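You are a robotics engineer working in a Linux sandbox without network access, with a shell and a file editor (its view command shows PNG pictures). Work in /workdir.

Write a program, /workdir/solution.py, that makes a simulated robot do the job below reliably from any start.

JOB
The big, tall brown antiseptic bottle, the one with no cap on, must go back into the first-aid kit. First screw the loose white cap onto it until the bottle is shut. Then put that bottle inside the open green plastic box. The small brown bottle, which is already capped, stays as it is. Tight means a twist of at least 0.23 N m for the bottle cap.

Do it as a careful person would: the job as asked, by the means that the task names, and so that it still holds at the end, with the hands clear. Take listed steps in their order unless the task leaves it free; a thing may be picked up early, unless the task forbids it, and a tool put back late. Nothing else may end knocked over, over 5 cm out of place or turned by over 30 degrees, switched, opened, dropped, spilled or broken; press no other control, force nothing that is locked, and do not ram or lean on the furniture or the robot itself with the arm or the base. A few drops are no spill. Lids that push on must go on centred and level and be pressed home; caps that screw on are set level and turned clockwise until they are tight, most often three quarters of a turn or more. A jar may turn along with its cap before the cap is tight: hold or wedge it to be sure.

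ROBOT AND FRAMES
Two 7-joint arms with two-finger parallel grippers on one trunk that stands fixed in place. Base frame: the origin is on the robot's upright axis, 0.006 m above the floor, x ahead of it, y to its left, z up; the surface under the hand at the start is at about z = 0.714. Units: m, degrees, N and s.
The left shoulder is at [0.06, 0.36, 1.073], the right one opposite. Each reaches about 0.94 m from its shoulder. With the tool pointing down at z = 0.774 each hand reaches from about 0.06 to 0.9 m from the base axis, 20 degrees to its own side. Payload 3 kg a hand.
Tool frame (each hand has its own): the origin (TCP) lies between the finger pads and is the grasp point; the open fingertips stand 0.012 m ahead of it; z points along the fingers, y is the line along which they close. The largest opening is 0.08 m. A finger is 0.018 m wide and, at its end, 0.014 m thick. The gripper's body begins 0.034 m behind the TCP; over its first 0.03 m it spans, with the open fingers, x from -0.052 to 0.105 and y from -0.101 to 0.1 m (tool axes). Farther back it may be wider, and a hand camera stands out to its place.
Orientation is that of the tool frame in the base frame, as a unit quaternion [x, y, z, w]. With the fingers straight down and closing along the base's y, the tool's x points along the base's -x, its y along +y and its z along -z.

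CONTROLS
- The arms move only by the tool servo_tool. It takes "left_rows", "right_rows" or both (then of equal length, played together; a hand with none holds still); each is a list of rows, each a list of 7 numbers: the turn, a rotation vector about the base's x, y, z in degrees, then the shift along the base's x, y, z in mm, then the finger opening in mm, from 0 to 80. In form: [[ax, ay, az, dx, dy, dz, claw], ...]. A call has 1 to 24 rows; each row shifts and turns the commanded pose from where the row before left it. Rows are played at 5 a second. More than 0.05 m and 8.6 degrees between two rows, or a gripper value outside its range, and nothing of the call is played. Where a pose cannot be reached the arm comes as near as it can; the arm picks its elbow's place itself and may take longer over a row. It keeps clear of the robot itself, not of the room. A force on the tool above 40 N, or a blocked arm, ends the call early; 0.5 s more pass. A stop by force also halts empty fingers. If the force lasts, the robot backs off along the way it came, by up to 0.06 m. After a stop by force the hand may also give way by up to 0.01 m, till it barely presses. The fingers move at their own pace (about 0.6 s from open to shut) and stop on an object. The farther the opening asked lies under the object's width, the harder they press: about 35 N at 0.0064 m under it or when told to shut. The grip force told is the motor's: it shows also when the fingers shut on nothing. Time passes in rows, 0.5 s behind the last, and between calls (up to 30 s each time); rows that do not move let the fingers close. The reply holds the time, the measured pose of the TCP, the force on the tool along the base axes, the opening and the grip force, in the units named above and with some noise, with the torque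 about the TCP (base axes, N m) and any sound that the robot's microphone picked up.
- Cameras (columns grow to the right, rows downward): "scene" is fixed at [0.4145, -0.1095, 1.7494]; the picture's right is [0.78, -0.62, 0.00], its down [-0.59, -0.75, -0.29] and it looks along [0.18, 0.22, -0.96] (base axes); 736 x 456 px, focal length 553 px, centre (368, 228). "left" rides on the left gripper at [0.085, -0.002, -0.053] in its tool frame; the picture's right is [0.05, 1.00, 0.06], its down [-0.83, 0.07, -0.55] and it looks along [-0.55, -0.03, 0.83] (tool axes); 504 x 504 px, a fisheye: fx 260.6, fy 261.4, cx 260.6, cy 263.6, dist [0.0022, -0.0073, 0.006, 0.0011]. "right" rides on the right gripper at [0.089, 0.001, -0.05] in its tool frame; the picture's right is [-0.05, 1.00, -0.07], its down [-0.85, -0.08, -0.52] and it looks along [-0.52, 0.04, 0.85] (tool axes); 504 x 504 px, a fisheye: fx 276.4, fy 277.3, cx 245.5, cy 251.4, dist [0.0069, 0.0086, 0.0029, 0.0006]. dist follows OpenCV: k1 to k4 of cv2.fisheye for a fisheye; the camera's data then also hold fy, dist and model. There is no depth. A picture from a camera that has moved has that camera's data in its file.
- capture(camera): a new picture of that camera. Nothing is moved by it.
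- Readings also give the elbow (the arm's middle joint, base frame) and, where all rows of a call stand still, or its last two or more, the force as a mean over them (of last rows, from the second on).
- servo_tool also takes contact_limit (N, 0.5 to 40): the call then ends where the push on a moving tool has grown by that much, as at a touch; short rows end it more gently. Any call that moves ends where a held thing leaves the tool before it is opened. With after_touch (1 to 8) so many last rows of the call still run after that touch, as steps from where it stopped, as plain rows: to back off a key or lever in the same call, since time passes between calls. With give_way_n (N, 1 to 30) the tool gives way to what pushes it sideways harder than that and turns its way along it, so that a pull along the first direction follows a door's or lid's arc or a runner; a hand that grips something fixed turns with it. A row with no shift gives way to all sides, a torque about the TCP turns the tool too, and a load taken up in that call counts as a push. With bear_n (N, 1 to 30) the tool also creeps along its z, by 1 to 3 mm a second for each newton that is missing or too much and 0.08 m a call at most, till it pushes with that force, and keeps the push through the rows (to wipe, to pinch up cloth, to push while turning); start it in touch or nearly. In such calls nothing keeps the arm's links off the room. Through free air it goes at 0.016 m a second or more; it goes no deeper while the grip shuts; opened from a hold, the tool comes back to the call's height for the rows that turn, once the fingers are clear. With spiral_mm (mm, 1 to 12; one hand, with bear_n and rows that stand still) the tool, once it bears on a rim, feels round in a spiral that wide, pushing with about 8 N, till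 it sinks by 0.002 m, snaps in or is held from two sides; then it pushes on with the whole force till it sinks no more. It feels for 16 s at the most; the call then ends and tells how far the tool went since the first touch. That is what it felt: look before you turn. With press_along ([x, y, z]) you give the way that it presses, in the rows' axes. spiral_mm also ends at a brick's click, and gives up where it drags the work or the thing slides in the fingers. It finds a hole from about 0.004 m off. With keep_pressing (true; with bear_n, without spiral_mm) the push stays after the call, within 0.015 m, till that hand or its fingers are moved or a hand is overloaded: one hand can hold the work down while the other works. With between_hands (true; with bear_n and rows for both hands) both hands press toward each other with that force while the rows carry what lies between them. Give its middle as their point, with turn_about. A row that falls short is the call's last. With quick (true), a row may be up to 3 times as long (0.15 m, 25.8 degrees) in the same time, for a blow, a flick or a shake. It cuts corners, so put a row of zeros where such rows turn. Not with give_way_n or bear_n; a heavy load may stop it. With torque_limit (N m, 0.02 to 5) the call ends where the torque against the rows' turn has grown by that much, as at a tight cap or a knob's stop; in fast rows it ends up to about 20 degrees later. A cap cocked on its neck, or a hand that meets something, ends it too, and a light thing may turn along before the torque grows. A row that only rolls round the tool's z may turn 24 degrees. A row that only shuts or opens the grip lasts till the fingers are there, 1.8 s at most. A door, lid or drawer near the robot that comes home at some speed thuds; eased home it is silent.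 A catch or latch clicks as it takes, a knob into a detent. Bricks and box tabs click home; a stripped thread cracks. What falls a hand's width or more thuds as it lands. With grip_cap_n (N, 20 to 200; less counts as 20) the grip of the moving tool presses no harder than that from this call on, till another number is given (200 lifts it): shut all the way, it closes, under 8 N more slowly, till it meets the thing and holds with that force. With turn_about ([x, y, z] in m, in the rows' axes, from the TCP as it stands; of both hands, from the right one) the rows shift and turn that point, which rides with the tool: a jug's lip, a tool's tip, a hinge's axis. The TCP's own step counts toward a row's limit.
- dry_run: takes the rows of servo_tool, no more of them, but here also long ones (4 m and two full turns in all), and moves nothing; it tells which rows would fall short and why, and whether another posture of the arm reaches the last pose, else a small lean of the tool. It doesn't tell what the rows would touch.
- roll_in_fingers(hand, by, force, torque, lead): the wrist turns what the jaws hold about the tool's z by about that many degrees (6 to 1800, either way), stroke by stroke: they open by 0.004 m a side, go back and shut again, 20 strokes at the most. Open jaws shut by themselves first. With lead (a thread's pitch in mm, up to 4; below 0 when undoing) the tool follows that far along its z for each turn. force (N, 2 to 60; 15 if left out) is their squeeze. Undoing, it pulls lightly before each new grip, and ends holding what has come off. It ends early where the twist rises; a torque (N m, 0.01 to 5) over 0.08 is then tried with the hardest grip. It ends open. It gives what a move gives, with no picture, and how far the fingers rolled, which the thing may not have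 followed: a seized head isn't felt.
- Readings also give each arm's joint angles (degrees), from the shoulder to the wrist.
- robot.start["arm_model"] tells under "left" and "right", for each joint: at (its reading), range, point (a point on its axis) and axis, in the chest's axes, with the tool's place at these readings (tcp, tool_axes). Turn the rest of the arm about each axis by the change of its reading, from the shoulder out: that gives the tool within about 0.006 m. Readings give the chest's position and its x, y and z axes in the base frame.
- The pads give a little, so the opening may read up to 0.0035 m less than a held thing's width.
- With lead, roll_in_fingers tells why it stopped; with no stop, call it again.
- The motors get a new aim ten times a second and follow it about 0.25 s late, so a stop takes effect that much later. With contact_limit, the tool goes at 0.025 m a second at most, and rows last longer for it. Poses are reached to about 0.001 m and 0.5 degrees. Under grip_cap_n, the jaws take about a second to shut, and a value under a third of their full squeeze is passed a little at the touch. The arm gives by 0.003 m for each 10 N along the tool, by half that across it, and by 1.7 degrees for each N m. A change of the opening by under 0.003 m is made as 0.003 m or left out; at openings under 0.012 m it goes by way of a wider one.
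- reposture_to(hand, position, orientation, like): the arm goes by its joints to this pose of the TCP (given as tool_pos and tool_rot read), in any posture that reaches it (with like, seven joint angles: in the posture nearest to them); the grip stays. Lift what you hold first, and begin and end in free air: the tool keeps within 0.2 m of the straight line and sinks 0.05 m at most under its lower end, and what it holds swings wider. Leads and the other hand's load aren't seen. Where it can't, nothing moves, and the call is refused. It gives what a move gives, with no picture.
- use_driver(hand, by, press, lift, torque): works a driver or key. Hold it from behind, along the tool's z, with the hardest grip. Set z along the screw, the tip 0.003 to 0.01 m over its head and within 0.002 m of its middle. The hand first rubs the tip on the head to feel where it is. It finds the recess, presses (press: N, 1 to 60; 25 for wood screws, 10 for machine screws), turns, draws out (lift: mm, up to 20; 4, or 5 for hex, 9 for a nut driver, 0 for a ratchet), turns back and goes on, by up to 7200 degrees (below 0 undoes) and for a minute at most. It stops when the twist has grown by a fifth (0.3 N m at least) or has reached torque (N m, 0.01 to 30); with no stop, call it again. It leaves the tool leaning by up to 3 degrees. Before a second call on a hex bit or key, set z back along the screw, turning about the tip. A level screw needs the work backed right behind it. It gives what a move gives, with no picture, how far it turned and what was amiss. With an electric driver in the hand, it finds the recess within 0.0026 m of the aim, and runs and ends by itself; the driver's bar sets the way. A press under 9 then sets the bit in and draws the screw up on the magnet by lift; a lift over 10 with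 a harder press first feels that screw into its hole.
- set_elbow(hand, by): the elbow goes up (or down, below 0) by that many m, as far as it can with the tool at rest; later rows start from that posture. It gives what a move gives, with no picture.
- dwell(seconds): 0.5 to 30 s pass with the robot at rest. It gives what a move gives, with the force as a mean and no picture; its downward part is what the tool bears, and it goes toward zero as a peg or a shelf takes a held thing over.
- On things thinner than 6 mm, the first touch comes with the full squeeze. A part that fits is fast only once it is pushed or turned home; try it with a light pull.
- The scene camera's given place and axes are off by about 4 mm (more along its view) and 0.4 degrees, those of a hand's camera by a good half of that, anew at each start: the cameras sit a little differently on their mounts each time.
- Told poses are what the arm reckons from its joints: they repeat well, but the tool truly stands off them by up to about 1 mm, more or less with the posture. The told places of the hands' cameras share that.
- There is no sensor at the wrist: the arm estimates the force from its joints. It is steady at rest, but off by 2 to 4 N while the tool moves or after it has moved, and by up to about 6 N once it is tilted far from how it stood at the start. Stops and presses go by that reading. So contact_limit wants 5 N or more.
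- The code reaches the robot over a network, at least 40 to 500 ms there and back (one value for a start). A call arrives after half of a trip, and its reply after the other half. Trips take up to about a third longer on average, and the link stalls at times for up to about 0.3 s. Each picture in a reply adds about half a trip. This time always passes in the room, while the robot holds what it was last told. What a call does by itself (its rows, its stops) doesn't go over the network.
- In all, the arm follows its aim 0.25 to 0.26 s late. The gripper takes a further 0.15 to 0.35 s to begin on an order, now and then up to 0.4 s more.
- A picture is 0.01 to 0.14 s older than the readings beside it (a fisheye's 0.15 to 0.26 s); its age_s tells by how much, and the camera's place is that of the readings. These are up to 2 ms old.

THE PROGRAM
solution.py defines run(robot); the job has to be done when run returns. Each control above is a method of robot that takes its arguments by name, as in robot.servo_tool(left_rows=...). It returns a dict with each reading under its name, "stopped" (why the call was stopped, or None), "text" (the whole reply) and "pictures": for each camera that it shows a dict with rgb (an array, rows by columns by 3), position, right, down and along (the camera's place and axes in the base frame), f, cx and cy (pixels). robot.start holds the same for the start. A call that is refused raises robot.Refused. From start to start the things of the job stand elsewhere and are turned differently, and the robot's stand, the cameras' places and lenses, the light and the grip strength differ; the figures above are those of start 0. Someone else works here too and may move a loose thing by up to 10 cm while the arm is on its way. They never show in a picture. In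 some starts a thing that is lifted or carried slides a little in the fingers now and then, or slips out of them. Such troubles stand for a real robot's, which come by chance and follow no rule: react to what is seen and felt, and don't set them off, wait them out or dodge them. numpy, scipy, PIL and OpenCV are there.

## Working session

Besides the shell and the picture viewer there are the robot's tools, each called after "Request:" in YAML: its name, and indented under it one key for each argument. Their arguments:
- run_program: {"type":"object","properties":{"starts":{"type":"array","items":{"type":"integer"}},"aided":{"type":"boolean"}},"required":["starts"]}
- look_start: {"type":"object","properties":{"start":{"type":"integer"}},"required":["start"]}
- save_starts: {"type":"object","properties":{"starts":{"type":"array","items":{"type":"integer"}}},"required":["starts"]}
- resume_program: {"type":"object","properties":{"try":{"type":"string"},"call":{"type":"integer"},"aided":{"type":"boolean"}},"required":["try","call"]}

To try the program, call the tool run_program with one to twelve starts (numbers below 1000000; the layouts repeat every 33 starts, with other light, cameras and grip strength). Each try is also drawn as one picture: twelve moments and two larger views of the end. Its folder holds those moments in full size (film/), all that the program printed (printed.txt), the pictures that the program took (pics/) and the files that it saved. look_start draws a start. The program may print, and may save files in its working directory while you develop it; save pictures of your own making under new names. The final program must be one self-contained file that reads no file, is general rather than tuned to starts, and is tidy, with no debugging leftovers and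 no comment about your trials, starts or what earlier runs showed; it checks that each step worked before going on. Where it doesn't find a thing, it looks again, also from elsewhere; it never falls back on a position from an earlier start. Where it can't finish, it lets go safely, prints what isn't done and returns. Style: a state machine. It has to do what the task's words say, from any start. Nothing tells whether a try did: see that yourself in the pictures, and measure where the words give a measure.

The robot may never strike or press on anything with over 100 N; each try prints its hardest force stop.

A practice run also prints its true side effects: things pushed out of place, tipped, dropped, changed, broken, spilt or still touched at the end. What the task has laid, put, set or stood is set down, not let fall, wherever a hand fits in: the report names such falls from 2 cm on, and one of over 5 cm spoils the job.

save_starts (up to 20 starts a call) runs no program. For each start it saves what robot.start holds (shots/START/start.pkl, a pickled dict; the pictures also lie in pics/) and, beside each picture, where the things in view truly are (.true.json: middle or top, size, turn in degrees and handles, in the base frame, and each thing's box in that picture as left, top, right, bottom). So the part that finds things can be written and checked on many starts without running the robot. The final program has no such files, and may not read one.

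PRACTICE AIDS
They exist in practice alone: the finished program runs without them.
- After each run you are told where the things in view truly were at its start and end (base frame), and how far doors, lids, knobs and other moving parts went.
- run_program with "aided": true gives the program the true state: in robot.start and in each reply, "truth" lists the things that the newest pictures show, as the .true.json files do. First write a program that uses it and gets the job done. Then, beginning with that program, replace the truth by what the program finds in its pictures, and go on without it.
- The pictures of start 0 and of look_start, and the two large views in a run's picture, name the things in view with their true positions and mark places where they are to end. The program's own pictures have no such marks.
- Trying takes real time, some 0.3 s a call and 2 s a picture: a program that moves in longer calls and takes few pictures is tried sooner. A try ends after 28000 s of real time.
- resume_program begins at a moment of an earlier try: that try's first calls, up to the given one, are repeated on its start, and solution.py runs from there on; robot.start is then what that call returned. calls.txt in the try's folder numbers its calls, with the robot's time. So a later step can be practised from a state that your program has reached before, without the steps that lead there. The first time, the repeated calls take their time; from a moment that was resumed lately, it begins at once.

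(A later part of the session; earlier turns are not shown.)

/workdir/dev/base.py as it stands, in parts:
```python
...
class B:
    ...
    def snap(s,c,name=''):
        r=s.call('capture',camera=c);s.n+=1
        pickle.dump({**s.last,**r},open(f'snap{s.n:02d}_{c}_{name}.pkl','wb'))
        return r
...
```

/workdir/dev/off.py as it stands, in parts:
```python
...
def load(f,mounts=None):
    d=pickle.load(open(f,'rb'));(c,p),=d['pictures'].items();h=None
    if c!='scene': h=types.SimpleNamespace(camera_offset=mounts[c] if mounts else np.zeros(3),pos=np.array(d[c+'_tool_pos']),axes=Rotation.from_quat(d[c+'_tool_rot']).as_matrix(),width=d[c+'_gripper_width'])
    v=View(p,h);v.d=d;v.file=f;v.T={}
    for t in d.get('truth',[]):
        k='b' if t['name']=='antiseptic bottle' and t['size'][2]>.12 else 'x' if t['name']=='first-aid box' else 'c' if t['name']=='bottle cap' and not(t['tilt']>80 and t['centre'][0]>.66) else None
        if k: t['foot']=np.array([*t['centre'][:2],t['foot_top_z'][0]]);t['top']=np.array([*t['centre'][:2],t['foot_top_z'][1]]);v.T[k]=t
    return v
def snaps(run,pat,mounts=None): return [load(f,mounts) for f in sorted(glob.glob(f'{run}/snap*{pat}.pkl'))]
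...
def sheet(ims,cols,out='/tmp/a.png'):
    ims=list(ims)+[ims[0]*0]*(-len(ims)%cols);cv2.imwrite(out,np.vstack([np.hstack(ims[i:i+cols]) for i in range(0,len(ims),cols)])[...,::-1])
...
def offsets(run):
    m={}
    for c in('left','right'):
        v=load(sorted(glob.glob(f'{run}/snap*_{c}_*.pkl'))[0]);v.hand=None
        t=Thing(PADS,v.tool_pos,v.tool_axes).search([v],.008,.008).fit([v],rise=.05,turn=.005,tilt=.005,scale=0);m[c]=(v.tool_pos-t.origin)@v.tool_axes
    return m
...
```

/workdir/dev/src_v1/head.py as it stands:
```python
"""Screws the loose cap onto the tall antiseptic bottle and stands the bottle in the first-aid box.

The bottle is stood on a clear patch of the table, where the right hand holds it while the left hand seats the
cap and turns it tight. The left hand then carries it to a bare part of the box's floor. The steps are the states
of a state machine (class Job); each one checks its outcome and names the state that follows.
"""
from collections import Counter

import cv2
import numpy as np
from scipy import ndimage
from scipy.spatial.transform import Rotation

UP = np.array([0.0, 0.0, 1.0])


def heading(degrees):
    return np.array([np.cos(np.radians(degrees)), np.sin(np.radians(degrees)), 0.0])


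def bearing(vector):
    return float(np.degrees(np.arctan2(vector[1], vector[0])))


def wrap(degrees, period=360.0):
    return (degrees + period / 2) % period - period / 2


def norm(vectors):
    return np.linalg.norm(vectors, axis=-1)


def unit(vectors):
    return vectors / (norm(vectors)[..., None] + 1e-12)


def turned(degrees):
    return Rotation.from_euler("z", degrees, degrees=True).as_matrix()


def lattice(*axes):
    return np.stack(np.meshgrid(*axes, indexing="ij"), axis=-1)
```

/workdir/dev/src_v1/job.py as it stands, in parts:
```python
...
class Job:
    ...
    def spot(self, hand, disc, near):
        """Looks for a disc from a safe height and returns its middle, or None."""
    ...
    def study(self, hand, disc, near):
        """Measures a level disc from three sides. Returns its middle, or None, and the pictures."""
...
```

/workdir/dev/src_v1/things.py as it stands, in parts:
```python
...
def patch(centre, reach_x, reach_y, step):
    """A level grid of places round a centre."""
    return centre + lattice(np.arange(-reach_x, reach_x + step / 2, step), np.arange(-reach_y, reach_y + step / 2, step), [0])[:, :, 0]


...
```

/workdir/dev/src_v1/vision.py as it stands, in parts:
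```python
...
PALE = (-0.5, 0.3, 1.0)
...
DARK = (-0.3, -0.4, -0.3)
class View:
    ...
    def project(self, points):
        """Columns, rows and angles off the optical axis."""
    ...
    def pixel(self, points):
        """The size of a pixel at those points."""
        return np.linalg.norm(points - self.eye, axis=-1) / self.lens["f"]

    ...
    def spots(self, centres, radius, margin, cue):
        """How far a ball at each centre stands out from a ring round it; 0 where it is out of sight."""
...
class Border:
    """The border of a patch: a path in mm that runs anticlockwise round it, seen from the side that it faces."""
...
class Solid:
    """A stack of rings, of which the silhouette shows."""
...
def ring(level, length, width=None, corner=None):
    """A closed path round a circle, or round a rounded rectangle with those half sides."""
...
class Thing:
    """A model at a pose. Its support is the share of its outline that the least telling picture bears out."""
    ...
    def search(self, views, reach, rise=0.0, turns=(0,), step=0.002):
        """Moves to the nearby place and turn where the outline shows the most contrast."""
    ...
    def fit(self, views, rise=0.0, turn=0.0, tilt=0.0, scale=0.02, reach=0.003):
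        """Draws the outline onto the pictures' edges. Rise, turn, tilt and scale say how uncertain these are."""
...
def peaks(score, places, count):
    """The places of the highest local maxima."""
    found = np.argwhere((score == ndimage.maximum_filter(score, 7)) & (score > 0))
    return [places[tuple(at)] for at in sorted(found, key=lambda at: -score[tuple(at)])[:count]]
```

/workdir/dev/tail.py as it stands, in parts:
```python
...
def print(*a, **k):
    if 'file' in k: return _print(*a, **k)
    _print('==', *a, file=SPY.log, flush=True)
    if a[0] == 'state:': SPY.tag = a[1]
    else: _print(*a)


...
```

Request:
run_program:
  starts: [2005,2007,2008,2011,2004]
  aided: true

```text
start 2005: the program ran to its end; ended at 644 s after 445 calls; force stops 0; side effects: spilled 37 ml or g; something was spilt; picture: runs/016_start2005/film.png
truly, at the start (base frame, m): antiseptic bottle middle [0.463, -0.05, 0.78], turned 111.0 degrees; first-aid box middle [0.838, -0.084, 0.751], turned -95.0 degrees; tablet strip middle [0.736, 0.043, 0.716], turned -2.0 degrees; tape spool middle [0.797, 0.06, 0.727], turned -96.0 degrees; bottle cap middle [0.574, -0.024, 0.724], turned -145.0 degrees; eye drop carton middle [0.836, 0.05, 0.728], turned -98.0 degrees; tablet strip middle [0.711, -0.238, 0.726], turned -80.0 degrees; plaster pack middle [0.701, -0.239, 0.719], turned -80.0 degrees; cotton wool wad middle [0.808, 0.008, 0.723]; short tablet strip middle [0.782, -0.021, 0.732], turned 84.0 degrees; bottle cap middle [0.76, -0.033, 0.729], turned -5.0 degrees; cut tablet strip middle [0.791, -0.05, 0.719], turned -95.0 degrees; tube cap middle [0.801, -0.251, 0.724], turned 0.0 degrees; antiseptic bottle middle [0.756, -0.076, 0.729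], turned -5.0 degrees; ointment tube middle [0.801, -0.214, 0.719], turned 0.0 degrees; cotton bud pouch middle [0.911, 0.036, 0.721]
truly, at the end (base frame, m): antiseptic bottle middle [0.524, -0.15, 0.729], turned 87.0 degrees; first-aid box middle [0.838, -0.084, 0.751], turned -95.0 degrees; tablet strip middle [0.711, -0.238, 0.726], turned -80.0 degrees; plaster pack middle [0.701, -0.239, 0.719], turned -80.0 degrees
clying0 [3. 4.] 90
clying1 [-3. -5.] 90
clying2 [-2.  0.] 90
cflip0 [ 0. -1.] 180
cflip1 [0. 0.] None
clying3 [-5. -1.] 90
clying4 [-0. 10.] 90
cup0 [-0. -1.] 0
blying0 [0. 2.] 90
blying1 [12. -1.] 90

start 2007: the program ran to its end; ended at 637 s after 445 calls; force stops 0; side effects: spilled 38 ml or g; something was spilt; picture: runs/016_start2007/film.png
truly, at the start (base frame, m): antiseptic bottle middle [0.686, -0.102, 0.781], turned -82.0 degrees; first-aid box middle [0.895, -0.003, 0.752], turned -95.0 degrees; bottle cap middle [0.644, 0.075, 0.725], turned -102.0 degrees; tablet strip middle [0.793, 0.124, 0.717], turned -2.0 degrees; plaster pack middle [0.786, -0.114, 0.72], turned -95.0 degrees; tablet strip middle [0.796, -0.116, 0.728], turned -95.0 degrees
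truly, at the end (base frame, m): antiseptic bottle middle [0.574, -0.102, 0.73], turned -92.0 degrees; first-aid box middle [0.895, -0.003, 0.752], turned -95.0 degrees
clying0 [12.  0.] 90
clying1 [2. 1.] 90
clying2 [1. 1.] 90
cflip0 [4. 0.] 180
cflip1 [-0.  1.] 180
clying3 [-2. -2.] 90
clying4 [-6.  4.] 90
cup0 [-0. -3.] 0
blying0 [0. 2.] 90
blying1 [12. -0.] 90

start 2008: the program ran to its end; ended at 563 s after 444 calls; force stops 0; side effects: spilled 36 ml or g; something was spilt; picture: runs/016_start2008/film.png
truly, at the start (base frame, m): antiseptic bottle middle [0.656, -0.228, 0.78], turned 5.0 degrees; first-aid box middle [0.836, 0.098, 0.751], turned -83.0 degrees; tablet strip middle [0.71, 0.201, 0.717], turned 10.0 degrees; tape spool middle [0.767, 0.23, 0.727], turned -84.0 degrees; short tablet strip middle [0.768, 0.148, 0.733], turned 96.0 degrees; bottle cap middle [0.749, 0.132, 0.73], turned 7.0 degrees; bottle cap middle [0.579, 0.106, 0.725], turned -134.0 degrees; cotton wool wad middle [0.788, 0.181, 0.724]; eye drop carton middle [0.807, 0.228, 0.728], turned -86.0 degrees; antiseptic bottle middle [0.754, 0.089, 0.73], turned 7.0 degrees; cut tablet strip middle [0.783, 0.122, 0.72], turned -83.0 degrees; cotton bud pouch middle [0.883, 0.23, 0.722]; vitamin strip middle [0.815, 0.082, 0.72], turned -83.0 degrees; empty foil wrapper middle [0.842, 0.067, 0.723], its own corners [[0.81, 0.07, 0.723], [0.822, 0.042, 0.724], [0.875, 0.064, 0.723], [0.863, 0.093, 0.722]], 100% lying open; medicine spoon middle [0.812, 0.042, 0.721], turned -82.0 degrees; antacid strip middle [0.898, 0.084, 0.72], turned -73.0 degrees
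truly, at the end (base frame, m): antiseptic bottle middle [0.409, -0.009, 0.73], turned 160.0 degrees; first-aid box middle [0.836, 0.098, 0.751], turned -83.0 degrees; tablet strip middle [0.71, 0.201, 0.717], turned 10.0 degrees; bottle cap middle [0.578, 0.098, 0.725], turned -145.0 degrees
clying0 [3. 6.] 90
clying1 [-0.  0.] 90
clying2 [0. 0.] 90
cflip0 [0. 0.] None
cflip1 [2. 1.] 180
clying3 [-1. -2.] 90
clying4 [ 0. -2.] 90
cup0 [ 0. -6.] 0
blying0 [-1.  1.] 90
blying1 [ 4. 11.] 90

start 2011: the program ran to its end; ended at 628 s after 446 calls; force stops 0; side effects: spilled 41 ml or g; something was spilt; picture: runs/016_start2011/film.png
truly, at the start (base frame, m): antiseptic bottle middle [0.454, -0.034, 0.786], turned -107.0 degrees; first-aid box middle [0.766, 0.091, 0.757], turned -88.0 degrees; bottle cap middle [0.503, 0.122, 0.73], turned -113.0 degrees; tablet strip middle [0.648, 0.204, 0.722], turned 6.0 degrees; tablet strip middle [0.657, -0.071, 0.733], turned -121.0 degrees; plaster pack middle [0.648, -0.065, 0.725], turned -121.0 degrees; bottle cap middle [0.682, 0.132, 0.735], turned 2.0 degrees; tube cap middle [0.75, -0.079, 0.73], turned 8.0 degrees; tape spool middle [0.707, 0.229, 0.732], turned -88.0 degrees; short tablet strip middle [0.702, 0.147, 0.737], turned 91.0 degrees; ointment tube middle [0.746, -0.042, 0.725], turned 8.0 degrees; antiseptic bottle middle [0.684, 0.089, 0.735], turned 2.0 degrees; cotton wool wad middle [0.726, 0.18, 0.728]; crepe bandage middle [0.797, -0.031, 0.741]; eye drop carton middle [0.747, 0.224, 0.735], turned -90.0 degrees; cut tablet strip middle [0.715, 0.119, 0.725], turned -88.0 degrees
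truly, at the end (base frame, m): antiseptic bottle middle [0.434, -0.098, 0.735], turned -5.0 degrees; first-aid box middle [0.766, 0.091, 0.757], turned -88.0 degrees; tablet strip middle [0.648, 0.204, 0.722], turned 6.0 degrees; tape spool middle [0.707, 0.229, 0.732], turned -88.0 degrees; bottle cap middle [0.501, 0.119, 0.73], turned -79.0 degrees; eye drop carton middle [0.747, 0.224, 0.735], turned -90.0 degrees; short tablet strip middle [0.702, 0.147, 0.737], turned 91.0 degrees; bottle cap middle [0.682, 0.132, 0.735], turned 2.0 degrees; cotton wool wad middle [0.726, 0.18, 0.728]
clying0 [6. 5.] 90
clying1 [0. 0.] 90
clying2 [-6.  4.] 89
cflip0 [0. 0.] None
cflip1 [0. 0.] None
clying3 [-3.  0.] 90
clying4 [2. 8.] 90
cup0 [-1. -2.] 0
blying0 [ 0. -1.] 90
blying1 [ 0. 11.] 90

start 2004: the program ran to its end; ended at 565 s after 447 calls; force stops 0; side effects: spilled 38 ml or g; something was spilt; picture: runs/016_start2004/film.png
truly, at the start (base frame, m): antiseptic bottle middle [0.518, -0.236, 0.793], turned -86.0 degrees; first-aid box middle [0.81, 0.085, 0.764], turned -89.0 degrees; bottle cap middle [0.727, 0.127, 0.742], turned 1.0 degrees; short tablet strip middle [0.747, 0.142, 0.745], turned 90.0 degrees; antiseptic bottle middle [0.728, 0.084, 0.742], turned 1.0 degrees; tablet strip middle [0.694, 0.2, 0.729], turned 5.0 degrees; cotton wool wad middle [0.771, 0.17, 0.735]; tape spool middle [0.754, 0.224, 0.739], turned 91.0 degrees; cut tablet strip middle [0.76, 0.114, 0.732], turned -89.0 degrees; bottle cap middle [0.545, 0.119, 0.737], turned -70.0 degrees; eye drop carton middle [0.794, 0.218, 0.741], turned -91.0 degrees; vitamin strip middle [0.787, 0.071, 0.733], turned -88.0 degrees; medicine spoon middle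 [0.78, 0.032, 0.733], turned -88.0 degrees; empty foil wrapper middle [0.813, 0.054, 0.736], its own corners [[0.781, 0.06, 0.736], [0.79, 0.031, 0.736], [0.845, 0.048, 0.735], [0.836, 0.078, 0.735]], 100% lying open; tablet strip middle [0.702, -0.058, 0.74], turned -120.0 degrees; plaster pack middle [0.694, -0.052, 0.732], turned -120.0 degrees
truly, at the end (base frame, m): antiseptic bottle middle [0.447, -0.127, 0.742], turned 26.0 degrees; first-aid box middle [0.81, 0.085, 0.764], turned -89.0 degrees; bottle cap middle [0.546, 0.116, 0.737], turned -76.0 degrees; tablet strip middle [0.694, 0.2, 0.729], turned 5.0 degrees; tape spool middle [0.754, 0.224, 0.739], turned 91.0 degrees; bottle cap middle [0.727, 0.127, 0.742], turned 1.0 degrees; short tablet strip middle [0.747, 0.142, 0.745], turned 90.0 degrees
clying0 [7. 4.] 90
clying1 [-1. -0.] 90
clying2 [ 0. -0.] 90
cflip0 [2. 2.] 180
cflip1 [0. 0.] None
clying3 [ 0. -1.] 90
clying4 [-2. -3.] 90
cup0 [ 1. -3.] 0
blying0 [-1.  0.] 90
blying1 [-4. 11.] 90
```

```bash
cd /workdir && cat >> dev/off.py <<'E'

import re
def stations(kind):
    for run in sorted(glob.glob('/workdir/runs/01[56]_*')):
        m=None
        tags=sorted({re.search(r'_([cb][a-z]+\d)_(\d+)_study',f).groups() for f in glob.glob(run+f'/snap*_{kind}*_study.pkl')})
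        for tag,yaw in tags:
            m=m or offsets(run)
            S={k:[load(f,m) for f in sorted(glob.glob(f'{run}/snap*_{tag}_{yaw}_{k}.pkl'),key=lambda f:int(re.search(r'snap(\d+)',f)[1]))] for k in('over','spot','study')}
            A=sum(S.values(),[]);bx=[v.T['x'] for v in A if 'x' in v.T][0]
            T=[t for v in A for t in v.d['truth'] if (t['name']=='bottle cap' and t['centre'][0]<bx['centre'][0]-.11 if tag[0]=='c' else t['name']=='antiseptic bottle' and t['size'][2]>.12)]
            yield types.SimpleNamespace(name=run[-4:]+tag,run=run,m=m,yaw=int(yaw),t=T[0] if T else None,box=bx,table=bx['foot'][2]-.0005,**S)
def crop(v,p,r,size=120,cue=None):
    u,w,_=v.project(np.array(p));k=size/2/(r/v.pixel(np.array(p)))
    im=np.asarray(v.lens['rgb'],np.uint8)
    if cue is not None:
        m=v.tone@np.float32(cue);m=m-np.median(m[max(0,int(w)-40):int(w)+40,max(0,int(u)-40):int(u)+40]);im=np.dstack([np.clip(128+m*250,0,255).astype(np.uint8)]*3)
    return cv2.warpAffine(im,np.float32([[k,0,size/2-k*u],[0,k,size/2-k*w]]),(size,size),flags=cv2.INTER_CUBIC)
E
cat > /tmp/a.py <<'E'
exec(open('/workdir/dev/off.py').read())
ims=[]
for s in stations('c'):
    if s.name in('2005clying1','2007cflip0','2008clying2','2011cflip1','2004clying4','2001clying1','2005clying4','2007clying3'):
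        c=s.study[2].tool_pos-UP*.084 if s.t is None else s.t['centre']
        for v in (s.over[2],s.over[0],s.spot[0],s.study[0],s.study[1]):
            ims+=[crop(v,c,.035),crop(v,c,.035,cue=(-1,0,1)),crop(v,c,.035,cue=PALE)]
sheet(ims,15)
E
python3 /tmp/a.py
```

```text
Traceback (most recent call last):
  File "/tmp/a.py", line 3, in <module>
    for s in stations('c'):
             ~~~~~~~~^^^^^
  File "<string>", line 58, in stations
IndexError: list index out of range
```

View /tmp/a.png

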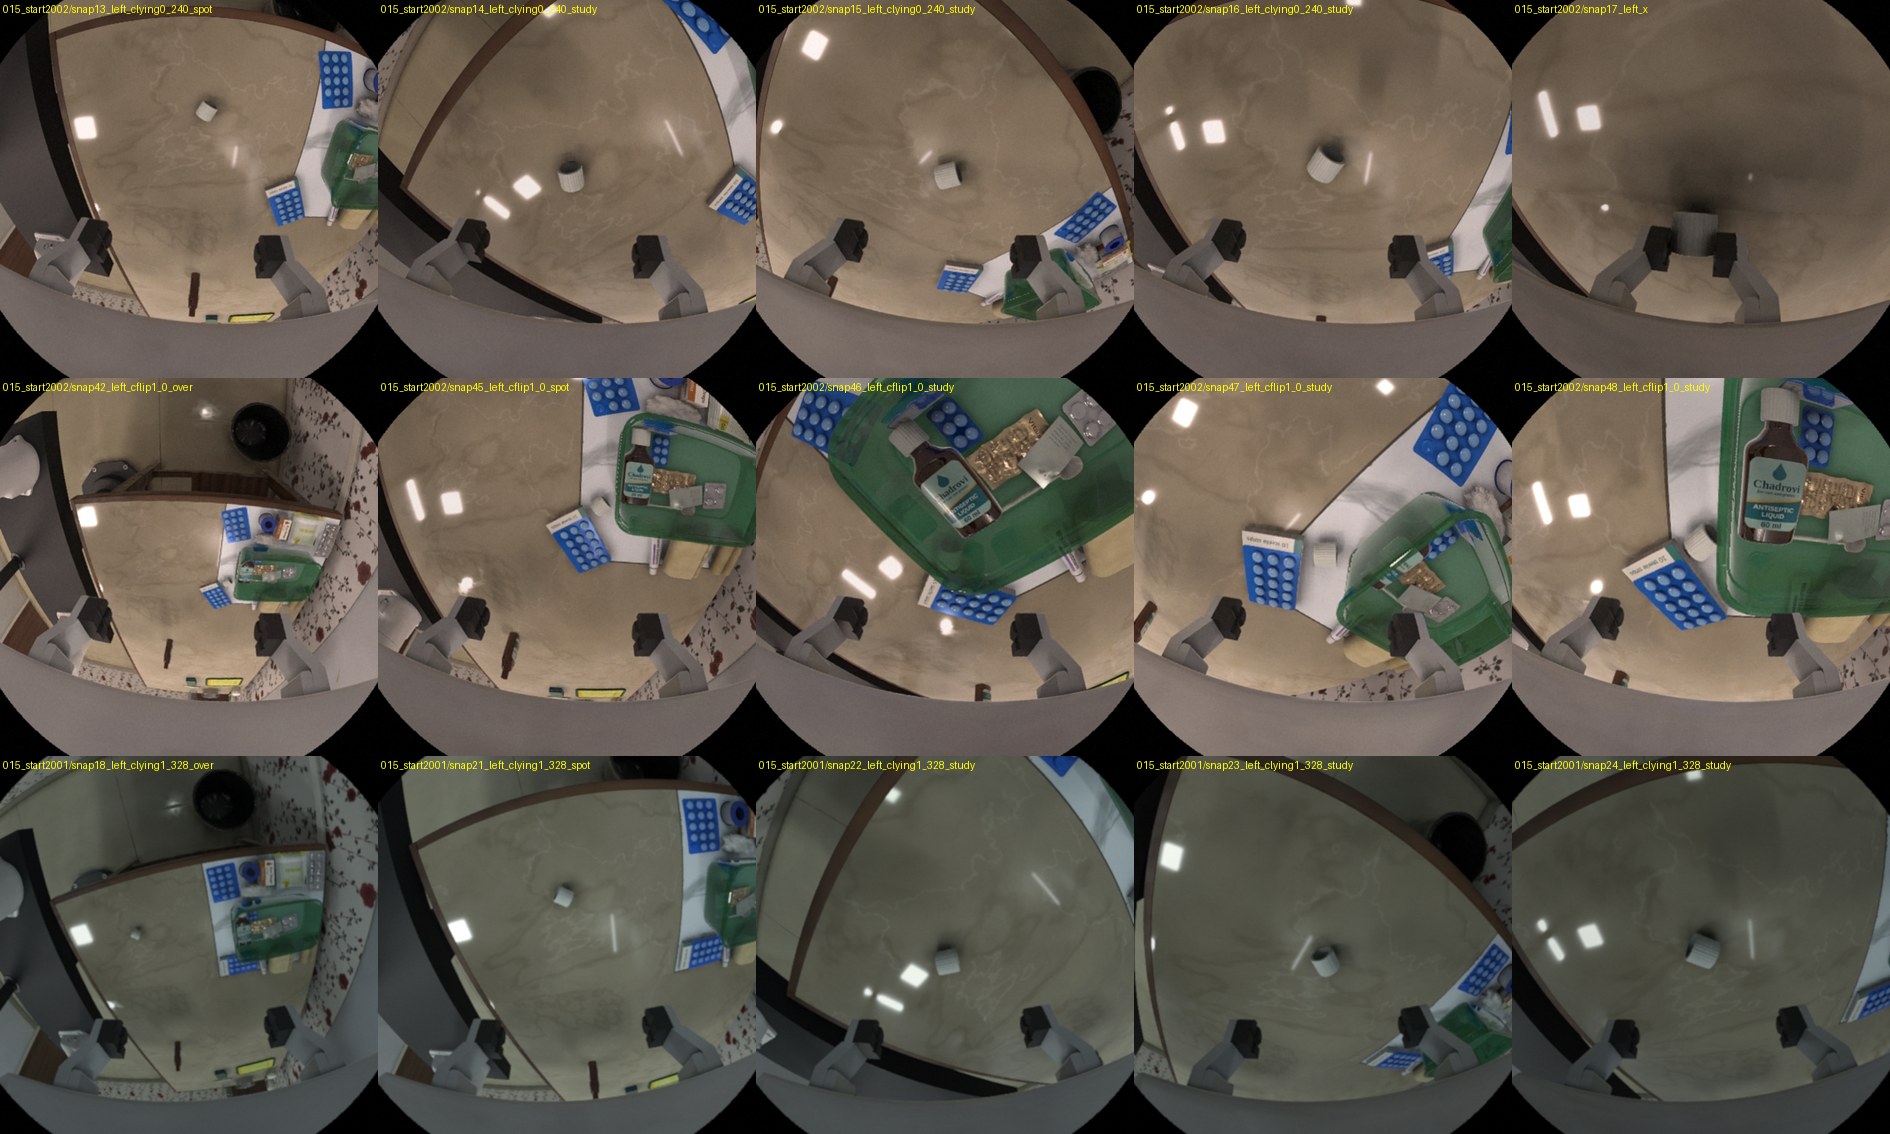

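```bash
cd /workdir && python3 - <<'E'
s=open('dev/off.py').read()
s=s.replace("A=sum(S.values(),[]);bx=[v.T['x'] for v in A if 'x' in v.T][0]","A=sum(S.values(),[]);bx=[v.T['x'] for v in A+snaps(run,'find_box') if 'x' in v.T][0]")
s=s.replace("tags=sorted({re.search(r'_([cb][a-z]+\\d)_(\\d+)_study',f)","tags=sorted({re.search(r'_([cb][a-z]+\\d)_(\\d+)_study',f)")
open('dev/off.py','w').write(s)
E
rm /tmp/a.png; python3 /tmp/a.py; ls /tmp/a.png; python3 -c "
import pickle,glob
for f in sorted(glob.glob('/workdir/runs/015_start2001/snap0*')): print(f,[t['name'] for t in pickle.load(open(f,'rb'))['truth']][:4])"
```

```text
/workdir/runs/015_start2001/snap01_left_.pkl ['antiseptic bottle', 'first-aid box', 'tablet strip', 'plaster pack']
/workdir/runs/015_start2001/snap02_right_.pkl ['antiseptic bottle', 'first-aid box', 'tablet strip', 'bottle cap']
/workdir/runs/015_start2001/snap03_left_.pkl ['antiseptic bottle', 'first-aid box', 'tablet strip', 'bottle cap']
/workdir/runs/015_start2001/snap04_right_.pkl ['antiseptic bottle', 'first-aid box', 'tablet strip', 'bottle cap']
/workdir/runs/015_start2001/snap05_scene_.pkl ['antiseptic bottle', 'first-aid box', 'tablet strip', 'bottle cap']
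/workdir/runs/015_start2001/snap06_left_.pkl ['antiseptic bottle', 'first-aid box', 'tablet strip', 'bottle cap']
/workdir/runs/015_start2001/snap07_scene_.pkl ['antiseptic bottle', 'first-aid box', 'tablet strip', 'bottle cap']
/workdir/runs/015_start2001/snap08_right_.pkl ['antiseptic bottle', 'first-aid box', 'tablet strip', 'bottle cap']
/workdir/runs/015_start2001/snap09_left_.pkl ['antiseptic bottle', 'first-aid box', 'bottle cap', 'tablet strip']Traceback (most recent call last):
  File "/tmp/a.py", line 3, in <module>
    for s in stations('c'):
             ~~~~~~~~^^^^^
  File "<string>", line 58, in stations
IndexError: list index out of range
ls: cannot access '/tmp/a.png': No such file or directory
```

```bash
cd /workdir && sed -i "s/A+snaps(run,'find_box')/[load(f) for f in glob.glob(run+'\/snap0[1-5]_*')]/" dev/off.py; python3 /tmp/a.py
```

```text
(no output)
```

View /tmp/a.png

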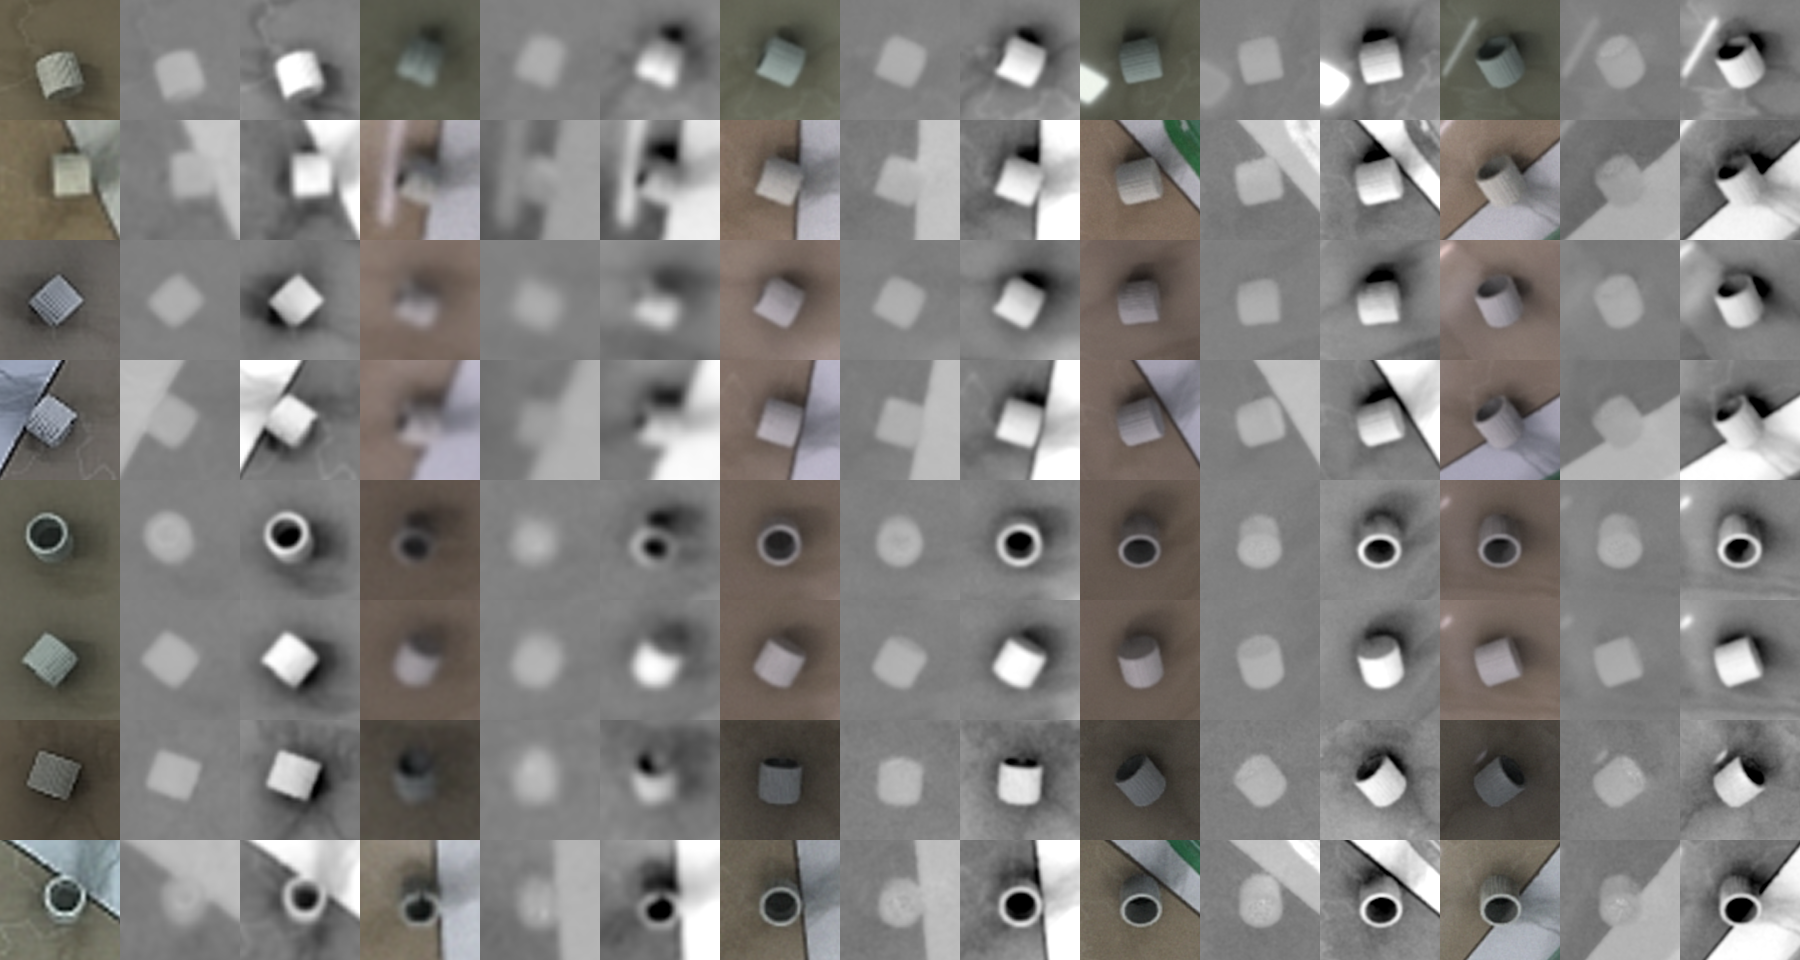

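```bash
cd /workdir && cat > /tmp/a.py <<'E'
exec(open('/workdir/dev/off.py').read())
GREY=(-1.3,0,1.3)
CAP=[Solid(GREY,[(-10.25,11.5),(10.25,11.5)]),Border(DARK,ring(-10.25,9.2)[::-1],-UP)]
tip=lambda a:Rotation.from_euler('y',a,degrees=True).as_matrix()
def likely(views,places):
    places=places+UP*.011
    score=sum(np.clip(ndimage.maximum_filter(view.spots(places,0.013,0.007,GREY),3),-0.1,0.25) for view in views)
    sm=ndimage.gaussian_filter(score,1)
    return [(p,sm[np.unravel_index(norm(places-p).argmin(),sm.shape)]) for p in peaks(sm,places,8)]
for s in stations('c'):
    c=np.array(s.t['centre']) if s.t else s.study[2].tool_pos-UP*.084
    far=s.box['centre'][0]-.05
    L=likely(s.over,patch(np.array([(far+.18)/2,0,s.table]),(far-.18)/2,.46,.004))
    rank=[i for i,(p,_) in enumerate(L) if norm((p-c)[:2])<.015]
    t0=time.time()
    P=[Thing(CAP,c+[.005,-.006,0],tip(a)).search(s.study,.012,0,turns).fit(s.study,rise=.004,turn=.2*(a==90),scale=0) for a,turns in((0,[0]),(180,[0]),(90,range(0,360,15)))]
    b=P[2];rev=Thing(CAP,b.origin,turned(180)@b.axes).search(s.study,.002);b.search(s.study,0)
    best=max(P,key=lambda t:t.contrast)
    print(s.name,rank,[round(float(x),2) for _,x in L[:3]],[round(float(t.contrast),1) for t in P+[rev]],'sup',[round(float(t.support),2) for t in P],(best.origin-c)*1000,round(wrap(bearing(b.axes[:,2])-s.yaw)),s.t and s.t['tilt'],round(time.time()-t0,1))
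E
python3 /tmp/a.py
```

```text
2001clying0 [0] [0.57, 0.53, 0.46] [3.8, 1.1, 7.3, 4.8] sup [0.45, 0.06, 0.8] [ 0.8 -0.2  0.8] 0 90 0.1
2001clying1 [0] [0.58, 0.54, 0.48] [3.5, 1.3, 5.8, 4.8] sup [0.5, 0.07, 0.73] [ 0.1 -0.4  0.6] 3 90 0.1
2001clying2 [0] [0.57, 0.51, 0.49] [4.4, 1.1, 8.3, 5.2] sup [0.48, 0.0, 0.78] [-0.1  0.   0.7] 0 90 0.1
2002cflip0 [2] [0.72, 0.63, 0.59] [3.9, 1.3, 8.0, 4.7] sup [0.45, 0.0, 0.78] [-0.7 -0.1  0.5] -121 90 0.2
2002cflip1 [] [0.72, 0.64, 0.56] [0.6, 0.6, 1.6, 0.2] sup [0.0, 0.0, 0.06] [11.8  1.6  3.8] -83 90 0.1
2002clying0 [2] [0.68, 0.64, 0.58] [3.8, 1.2, 7.9, 4.7] sup [0.38, 0.01, 0.79] [-1.1 -0.5  0. ] 3 90 0.1
2002clying1 [3] [0.71, 0.64, 0.56] [4.4, 1.4, 4.2, 3.4] sup [0.82, 0.45, 0.31] [-1.  -0.5  0.7] 13 0 0.1
2002clying2 [2] [0.72, 0.65, 0.59] [4.3, 1.3, 4.3, 3.1] sup [0.72, 0.4, 0.25] [-1.  -0.8  0.6] 26 0 0.1
2004cflip0 [1] [0.58, 0.54, 0.52] [4.1, 8.6, 4.6, 3.3] sup [0.78, 0.88, 0.27] [0.  0.4 1.6] -107 180 0.1
2004cflip1 [] [0.5, 0.45, 0.45] [2.6, 7.7, 3.2, 3.2] sup [0.53, 0.74, 0.31] [ 1.1 -2.  -0.6] -98 None 0.1
2004clying0 [0] [0.58, 0.52, 0.5] [3.9, 1.1, 7.9, 4.8] sup [0.38, 0.04, 0.75] [ 0.2 -0.1  1.7] -1 90 0.1
2004clying1 [0] [0.6, 0.55, 0.5] [3.4, 1.6, 5.9, 4.4] sup [0.47, 0.09, 0.77] [ 0.1 -0.5  1.7] -2 90 0.1
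2004clying2 [0] [0.59, 0.58, 0.48] [3.7, 2.0, 6.5, 4.2] sup [0.45, 0.06, 0.82] [ 0.  -0.2  1.7] -1 90 0.1
2004clying3 [0] [0.57, 0.55, 0.5] [3.5, 1.1, 5.0, 4.6] sup [0.38, 0.06, 0.63] [-0.3 -0.5  2.2] -179 90 0.1
2004clying4 [] [0.54, 0.48, 0.47] [2.2, 1.6, 4.1, 2.9] sup [0.33, 0.09, 0.22] [1.3 3.6 1.3] -86 90 0.1
2004cup0 [0] [0.56, 0.52, 0.48] [4.2, 1.3, 4.3, 3.4] sup [0.75, 0.07, 0.36] [0.2 1.  3.3] -93 0 0.1
2005cflip0 [0] [0.56, 0.51, 0.35] [3.8, 8.0, 4.1, 3.2] sup [0.78, 0.91, 0.27] [-0.2 -0.4  1.4] -78 180 0.1
2005cflip1 [] [0.49, 0.37, 0.36] [3.0, 7.9, 3.2, 3.5] sup [0.58, 0.76, 0.28] [-0.2 -0.4  0.3] 73 None 0.1
2005clying0 [0] [0.59, 0.53, 0.35] [3.8, 1.2, 7.2, 5.0] sup [0.5, 0.05, 0.86] [-0.7  0.3  1.7] 0 90 0.1
2005clying1 [0] [0.55, 0.5, 0.42] [3.2, 1.4, 6.0, 4.6] sup [0.48, 0.08, 0.73] [-0.8 -0.1  1.3] 1 90 0.1
2005clying2 [0] [0.59, 0.52, 0.38] [4.1, 1.3, 8.4, 5.0] sup [0.55, 0.06, 0.85] [-0.2  0.2  1.3] 1 90 0.1
2005clying3 [0] [0.54, 0.51, 0.35] [3.5, 1.2, 4.8, 4.6] sup [0.5, 0.03, 0.9] [-0.7 -1.   1.3] 0 90 0.1
2005clying4 [] [0.51, 0.37, 0.34] [2.3, 1.6, 4.5, 3.1] sup [0.4, 0.08, 0.55] [-0.2 -0.8  1.2] 1 90 0.1
2005cup0 [0] [0.55, 0.47, 0.39] [4.2, 1.3, 4.5, 3.3] sup [0.92, 0.06, 0.37] [0.7 0.8 3.1] -112 0 0.1
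2007cflip0 [0] [0.6, 0.56, 0.56] [4.6, 8.9, 4.3, 3.6] sup [0.83, 0.8, 0.32] [-0.6 -0.1  0.8] -86 180 0.1
2007cflip1 [6] [0.55, 0.55, 0.43] [3.7, 8.0, 3.6, 2.4] sup [0.65, 0.78, 0.52] [ 0.1 -1.2  0.5] 126 180 0.1
2007clying0 [0] [0.64, 0.6, 0.57] [4.1, 1.2, 7.8, 5.1] sup [0.5, 0.07, 0.79] [-0.7 -0.2  1. ] 1 90 0.2
2007clying1 [0] [0.62, 0.58, 0.54] [3.5, 1.9, 5.0, 5.1] sup [0.38, 0.07, 0.73] [-0.7 -0.4  1.1] 0 90 0.1
2007clying2 [0] [0.66, 0.55, 0.54] [4.0, 1.3, 7.7, 5.2] sup [0.52, 0.07, 0.81] [-0.9 -0.1  1.2] 0 90 0.1
2007clying3 [0] [0.64, 0.57, 0.57] [3.6, 1.2, 4.8, 4.7] sup [0.35, 0.07, 0.58] [-0.5 -1.1  0.9] -179 90 0.1
2007clying4 [1] [0.58, 0.55, 0.5] [3.2, 1.5, 4.8, 4.5] sup [0.32, 0.08, 0.77] [-0.3 -0.5  1.3] 0 90 0.1
2007cup0 [2] [0.56, 0.55, 0.55] [4.0, 1.2, 4.6, 3.4] sup [0.75, 0.07, 0.29] [-0.1  2.   3.6] -95 0 0.1
2008cflip0 [1] [0.66, 0.61, 0.55] [4.8, 9.1, 4.5, 3.8] sup [0.92, 0.97, 0.33] [0.1 0.6 1. ] -76 None 0.1
2008cflip1 [6] [0.64, 0.51, 0.5] [4.7, 9.0, 4.1, 2.4] sup [0.68, 0.82, 0.47] [-0.2 -0.2  0.6] 33 180 0.1
2008clying0 [1] [0.67, 0.65, 0.54] [4.2, 1.3, 8.0, 5.5] sup [0.47, 0.06, 0.82] [-0.  -0.4  0.7] -1 90 0.1
2008clying1 [1] [0.67, 0.63, 0.51] [3.6, 1.9, 6.4, 4.9] sup [0.42, 0.08, 0.79] [-0.7  0.3  1.2] 0 90 0.1
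2008clying2 [1] [0.68, 0.65, 0.53] [4.3, 1.5, 8.6, 5.6] sup [0.48, 0.08, 0.83] [-0.1 -0.   0.5] 0 90 0.1
2008clying3 [1] [0.66, 0.63, 0.52] [3.8, 1.4, 5.1, 5.1] sup [0.33, 0.06, 0.87] [-0.9  0.1  0.9] 0 90 0.1
2008clying4 [3] [0.65, 0.51, 0.48] [3.3, 1.4, 5.3, 4.7] sup [0.37, 0.09, 0.65] [-0.5  0.4  1. ] 1 90 0.1
2008cup0 [1] [0.66, 0.63, 0.54] [4.9, 1.6, 4.3, 3.7] sup [0.9, 0.5, 0.37] [-0.2 -0.2  0.4] -90 0 0.1
2011cflip0 [2] [0.69, 0.64, 0.61] [4.7, 9.0, 4.6, 3.7] sup [0.9, 0.96, 0.49] [-0.3  1.3  0.4] -135 None 0.1
2011cflip1 [] [0.69, 0.63, 0.59] [3.7, 8.4, 3.7, 3.5] sup [0.57, 0.76, 0.39] [-0.  -0.2 -0.1] -86 None 0.1
2011clying0 [2] [0.69, 0.63, 0.61] [3.9, 1.2, 8.2, 5.2] sup [0.4, 0.01, 0.85] [-0.5 -0.1  2.3] 1 90 0.1
2011clying1 [2] [0.7, 0.65, 0.56] [3.9, 1.4, 8.5, 5.3] sup [0.45, 0.08, 0.86] [-0.1  0.2  2. ] 0 90 0.1
2011clying2 [2] [0.7, 0.66, 0.63] [4.3, 1.3, 7.5, 5.5] sup [0.47, 0.04, 0.83] [-0.7  0.3  1.8] 6 89 0.1
2011clying3 [3] [0.68, 0.63, 0.6] [3.7, 1.0, 5.0, 4.8] sup [0.35, 0.08, 0.64] [-1.1 -0.2  2.2] -180 90 0.1
2011clying4 [] [0.69, 0.62, 0.62] [2.5, 1.7, 4.0, 3.3] sup [0.37, 0.11, 0.36] [0.5 1.1 0.9] -91 90 0.1
2011cup0 [2] [0.69, 0.64, 0.63] [4.5, 1.4, 4.7, 3.4] sup [0.85, 0.47, 0.43] [-0.8  1.7  4.2] -88 0 0.1
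```

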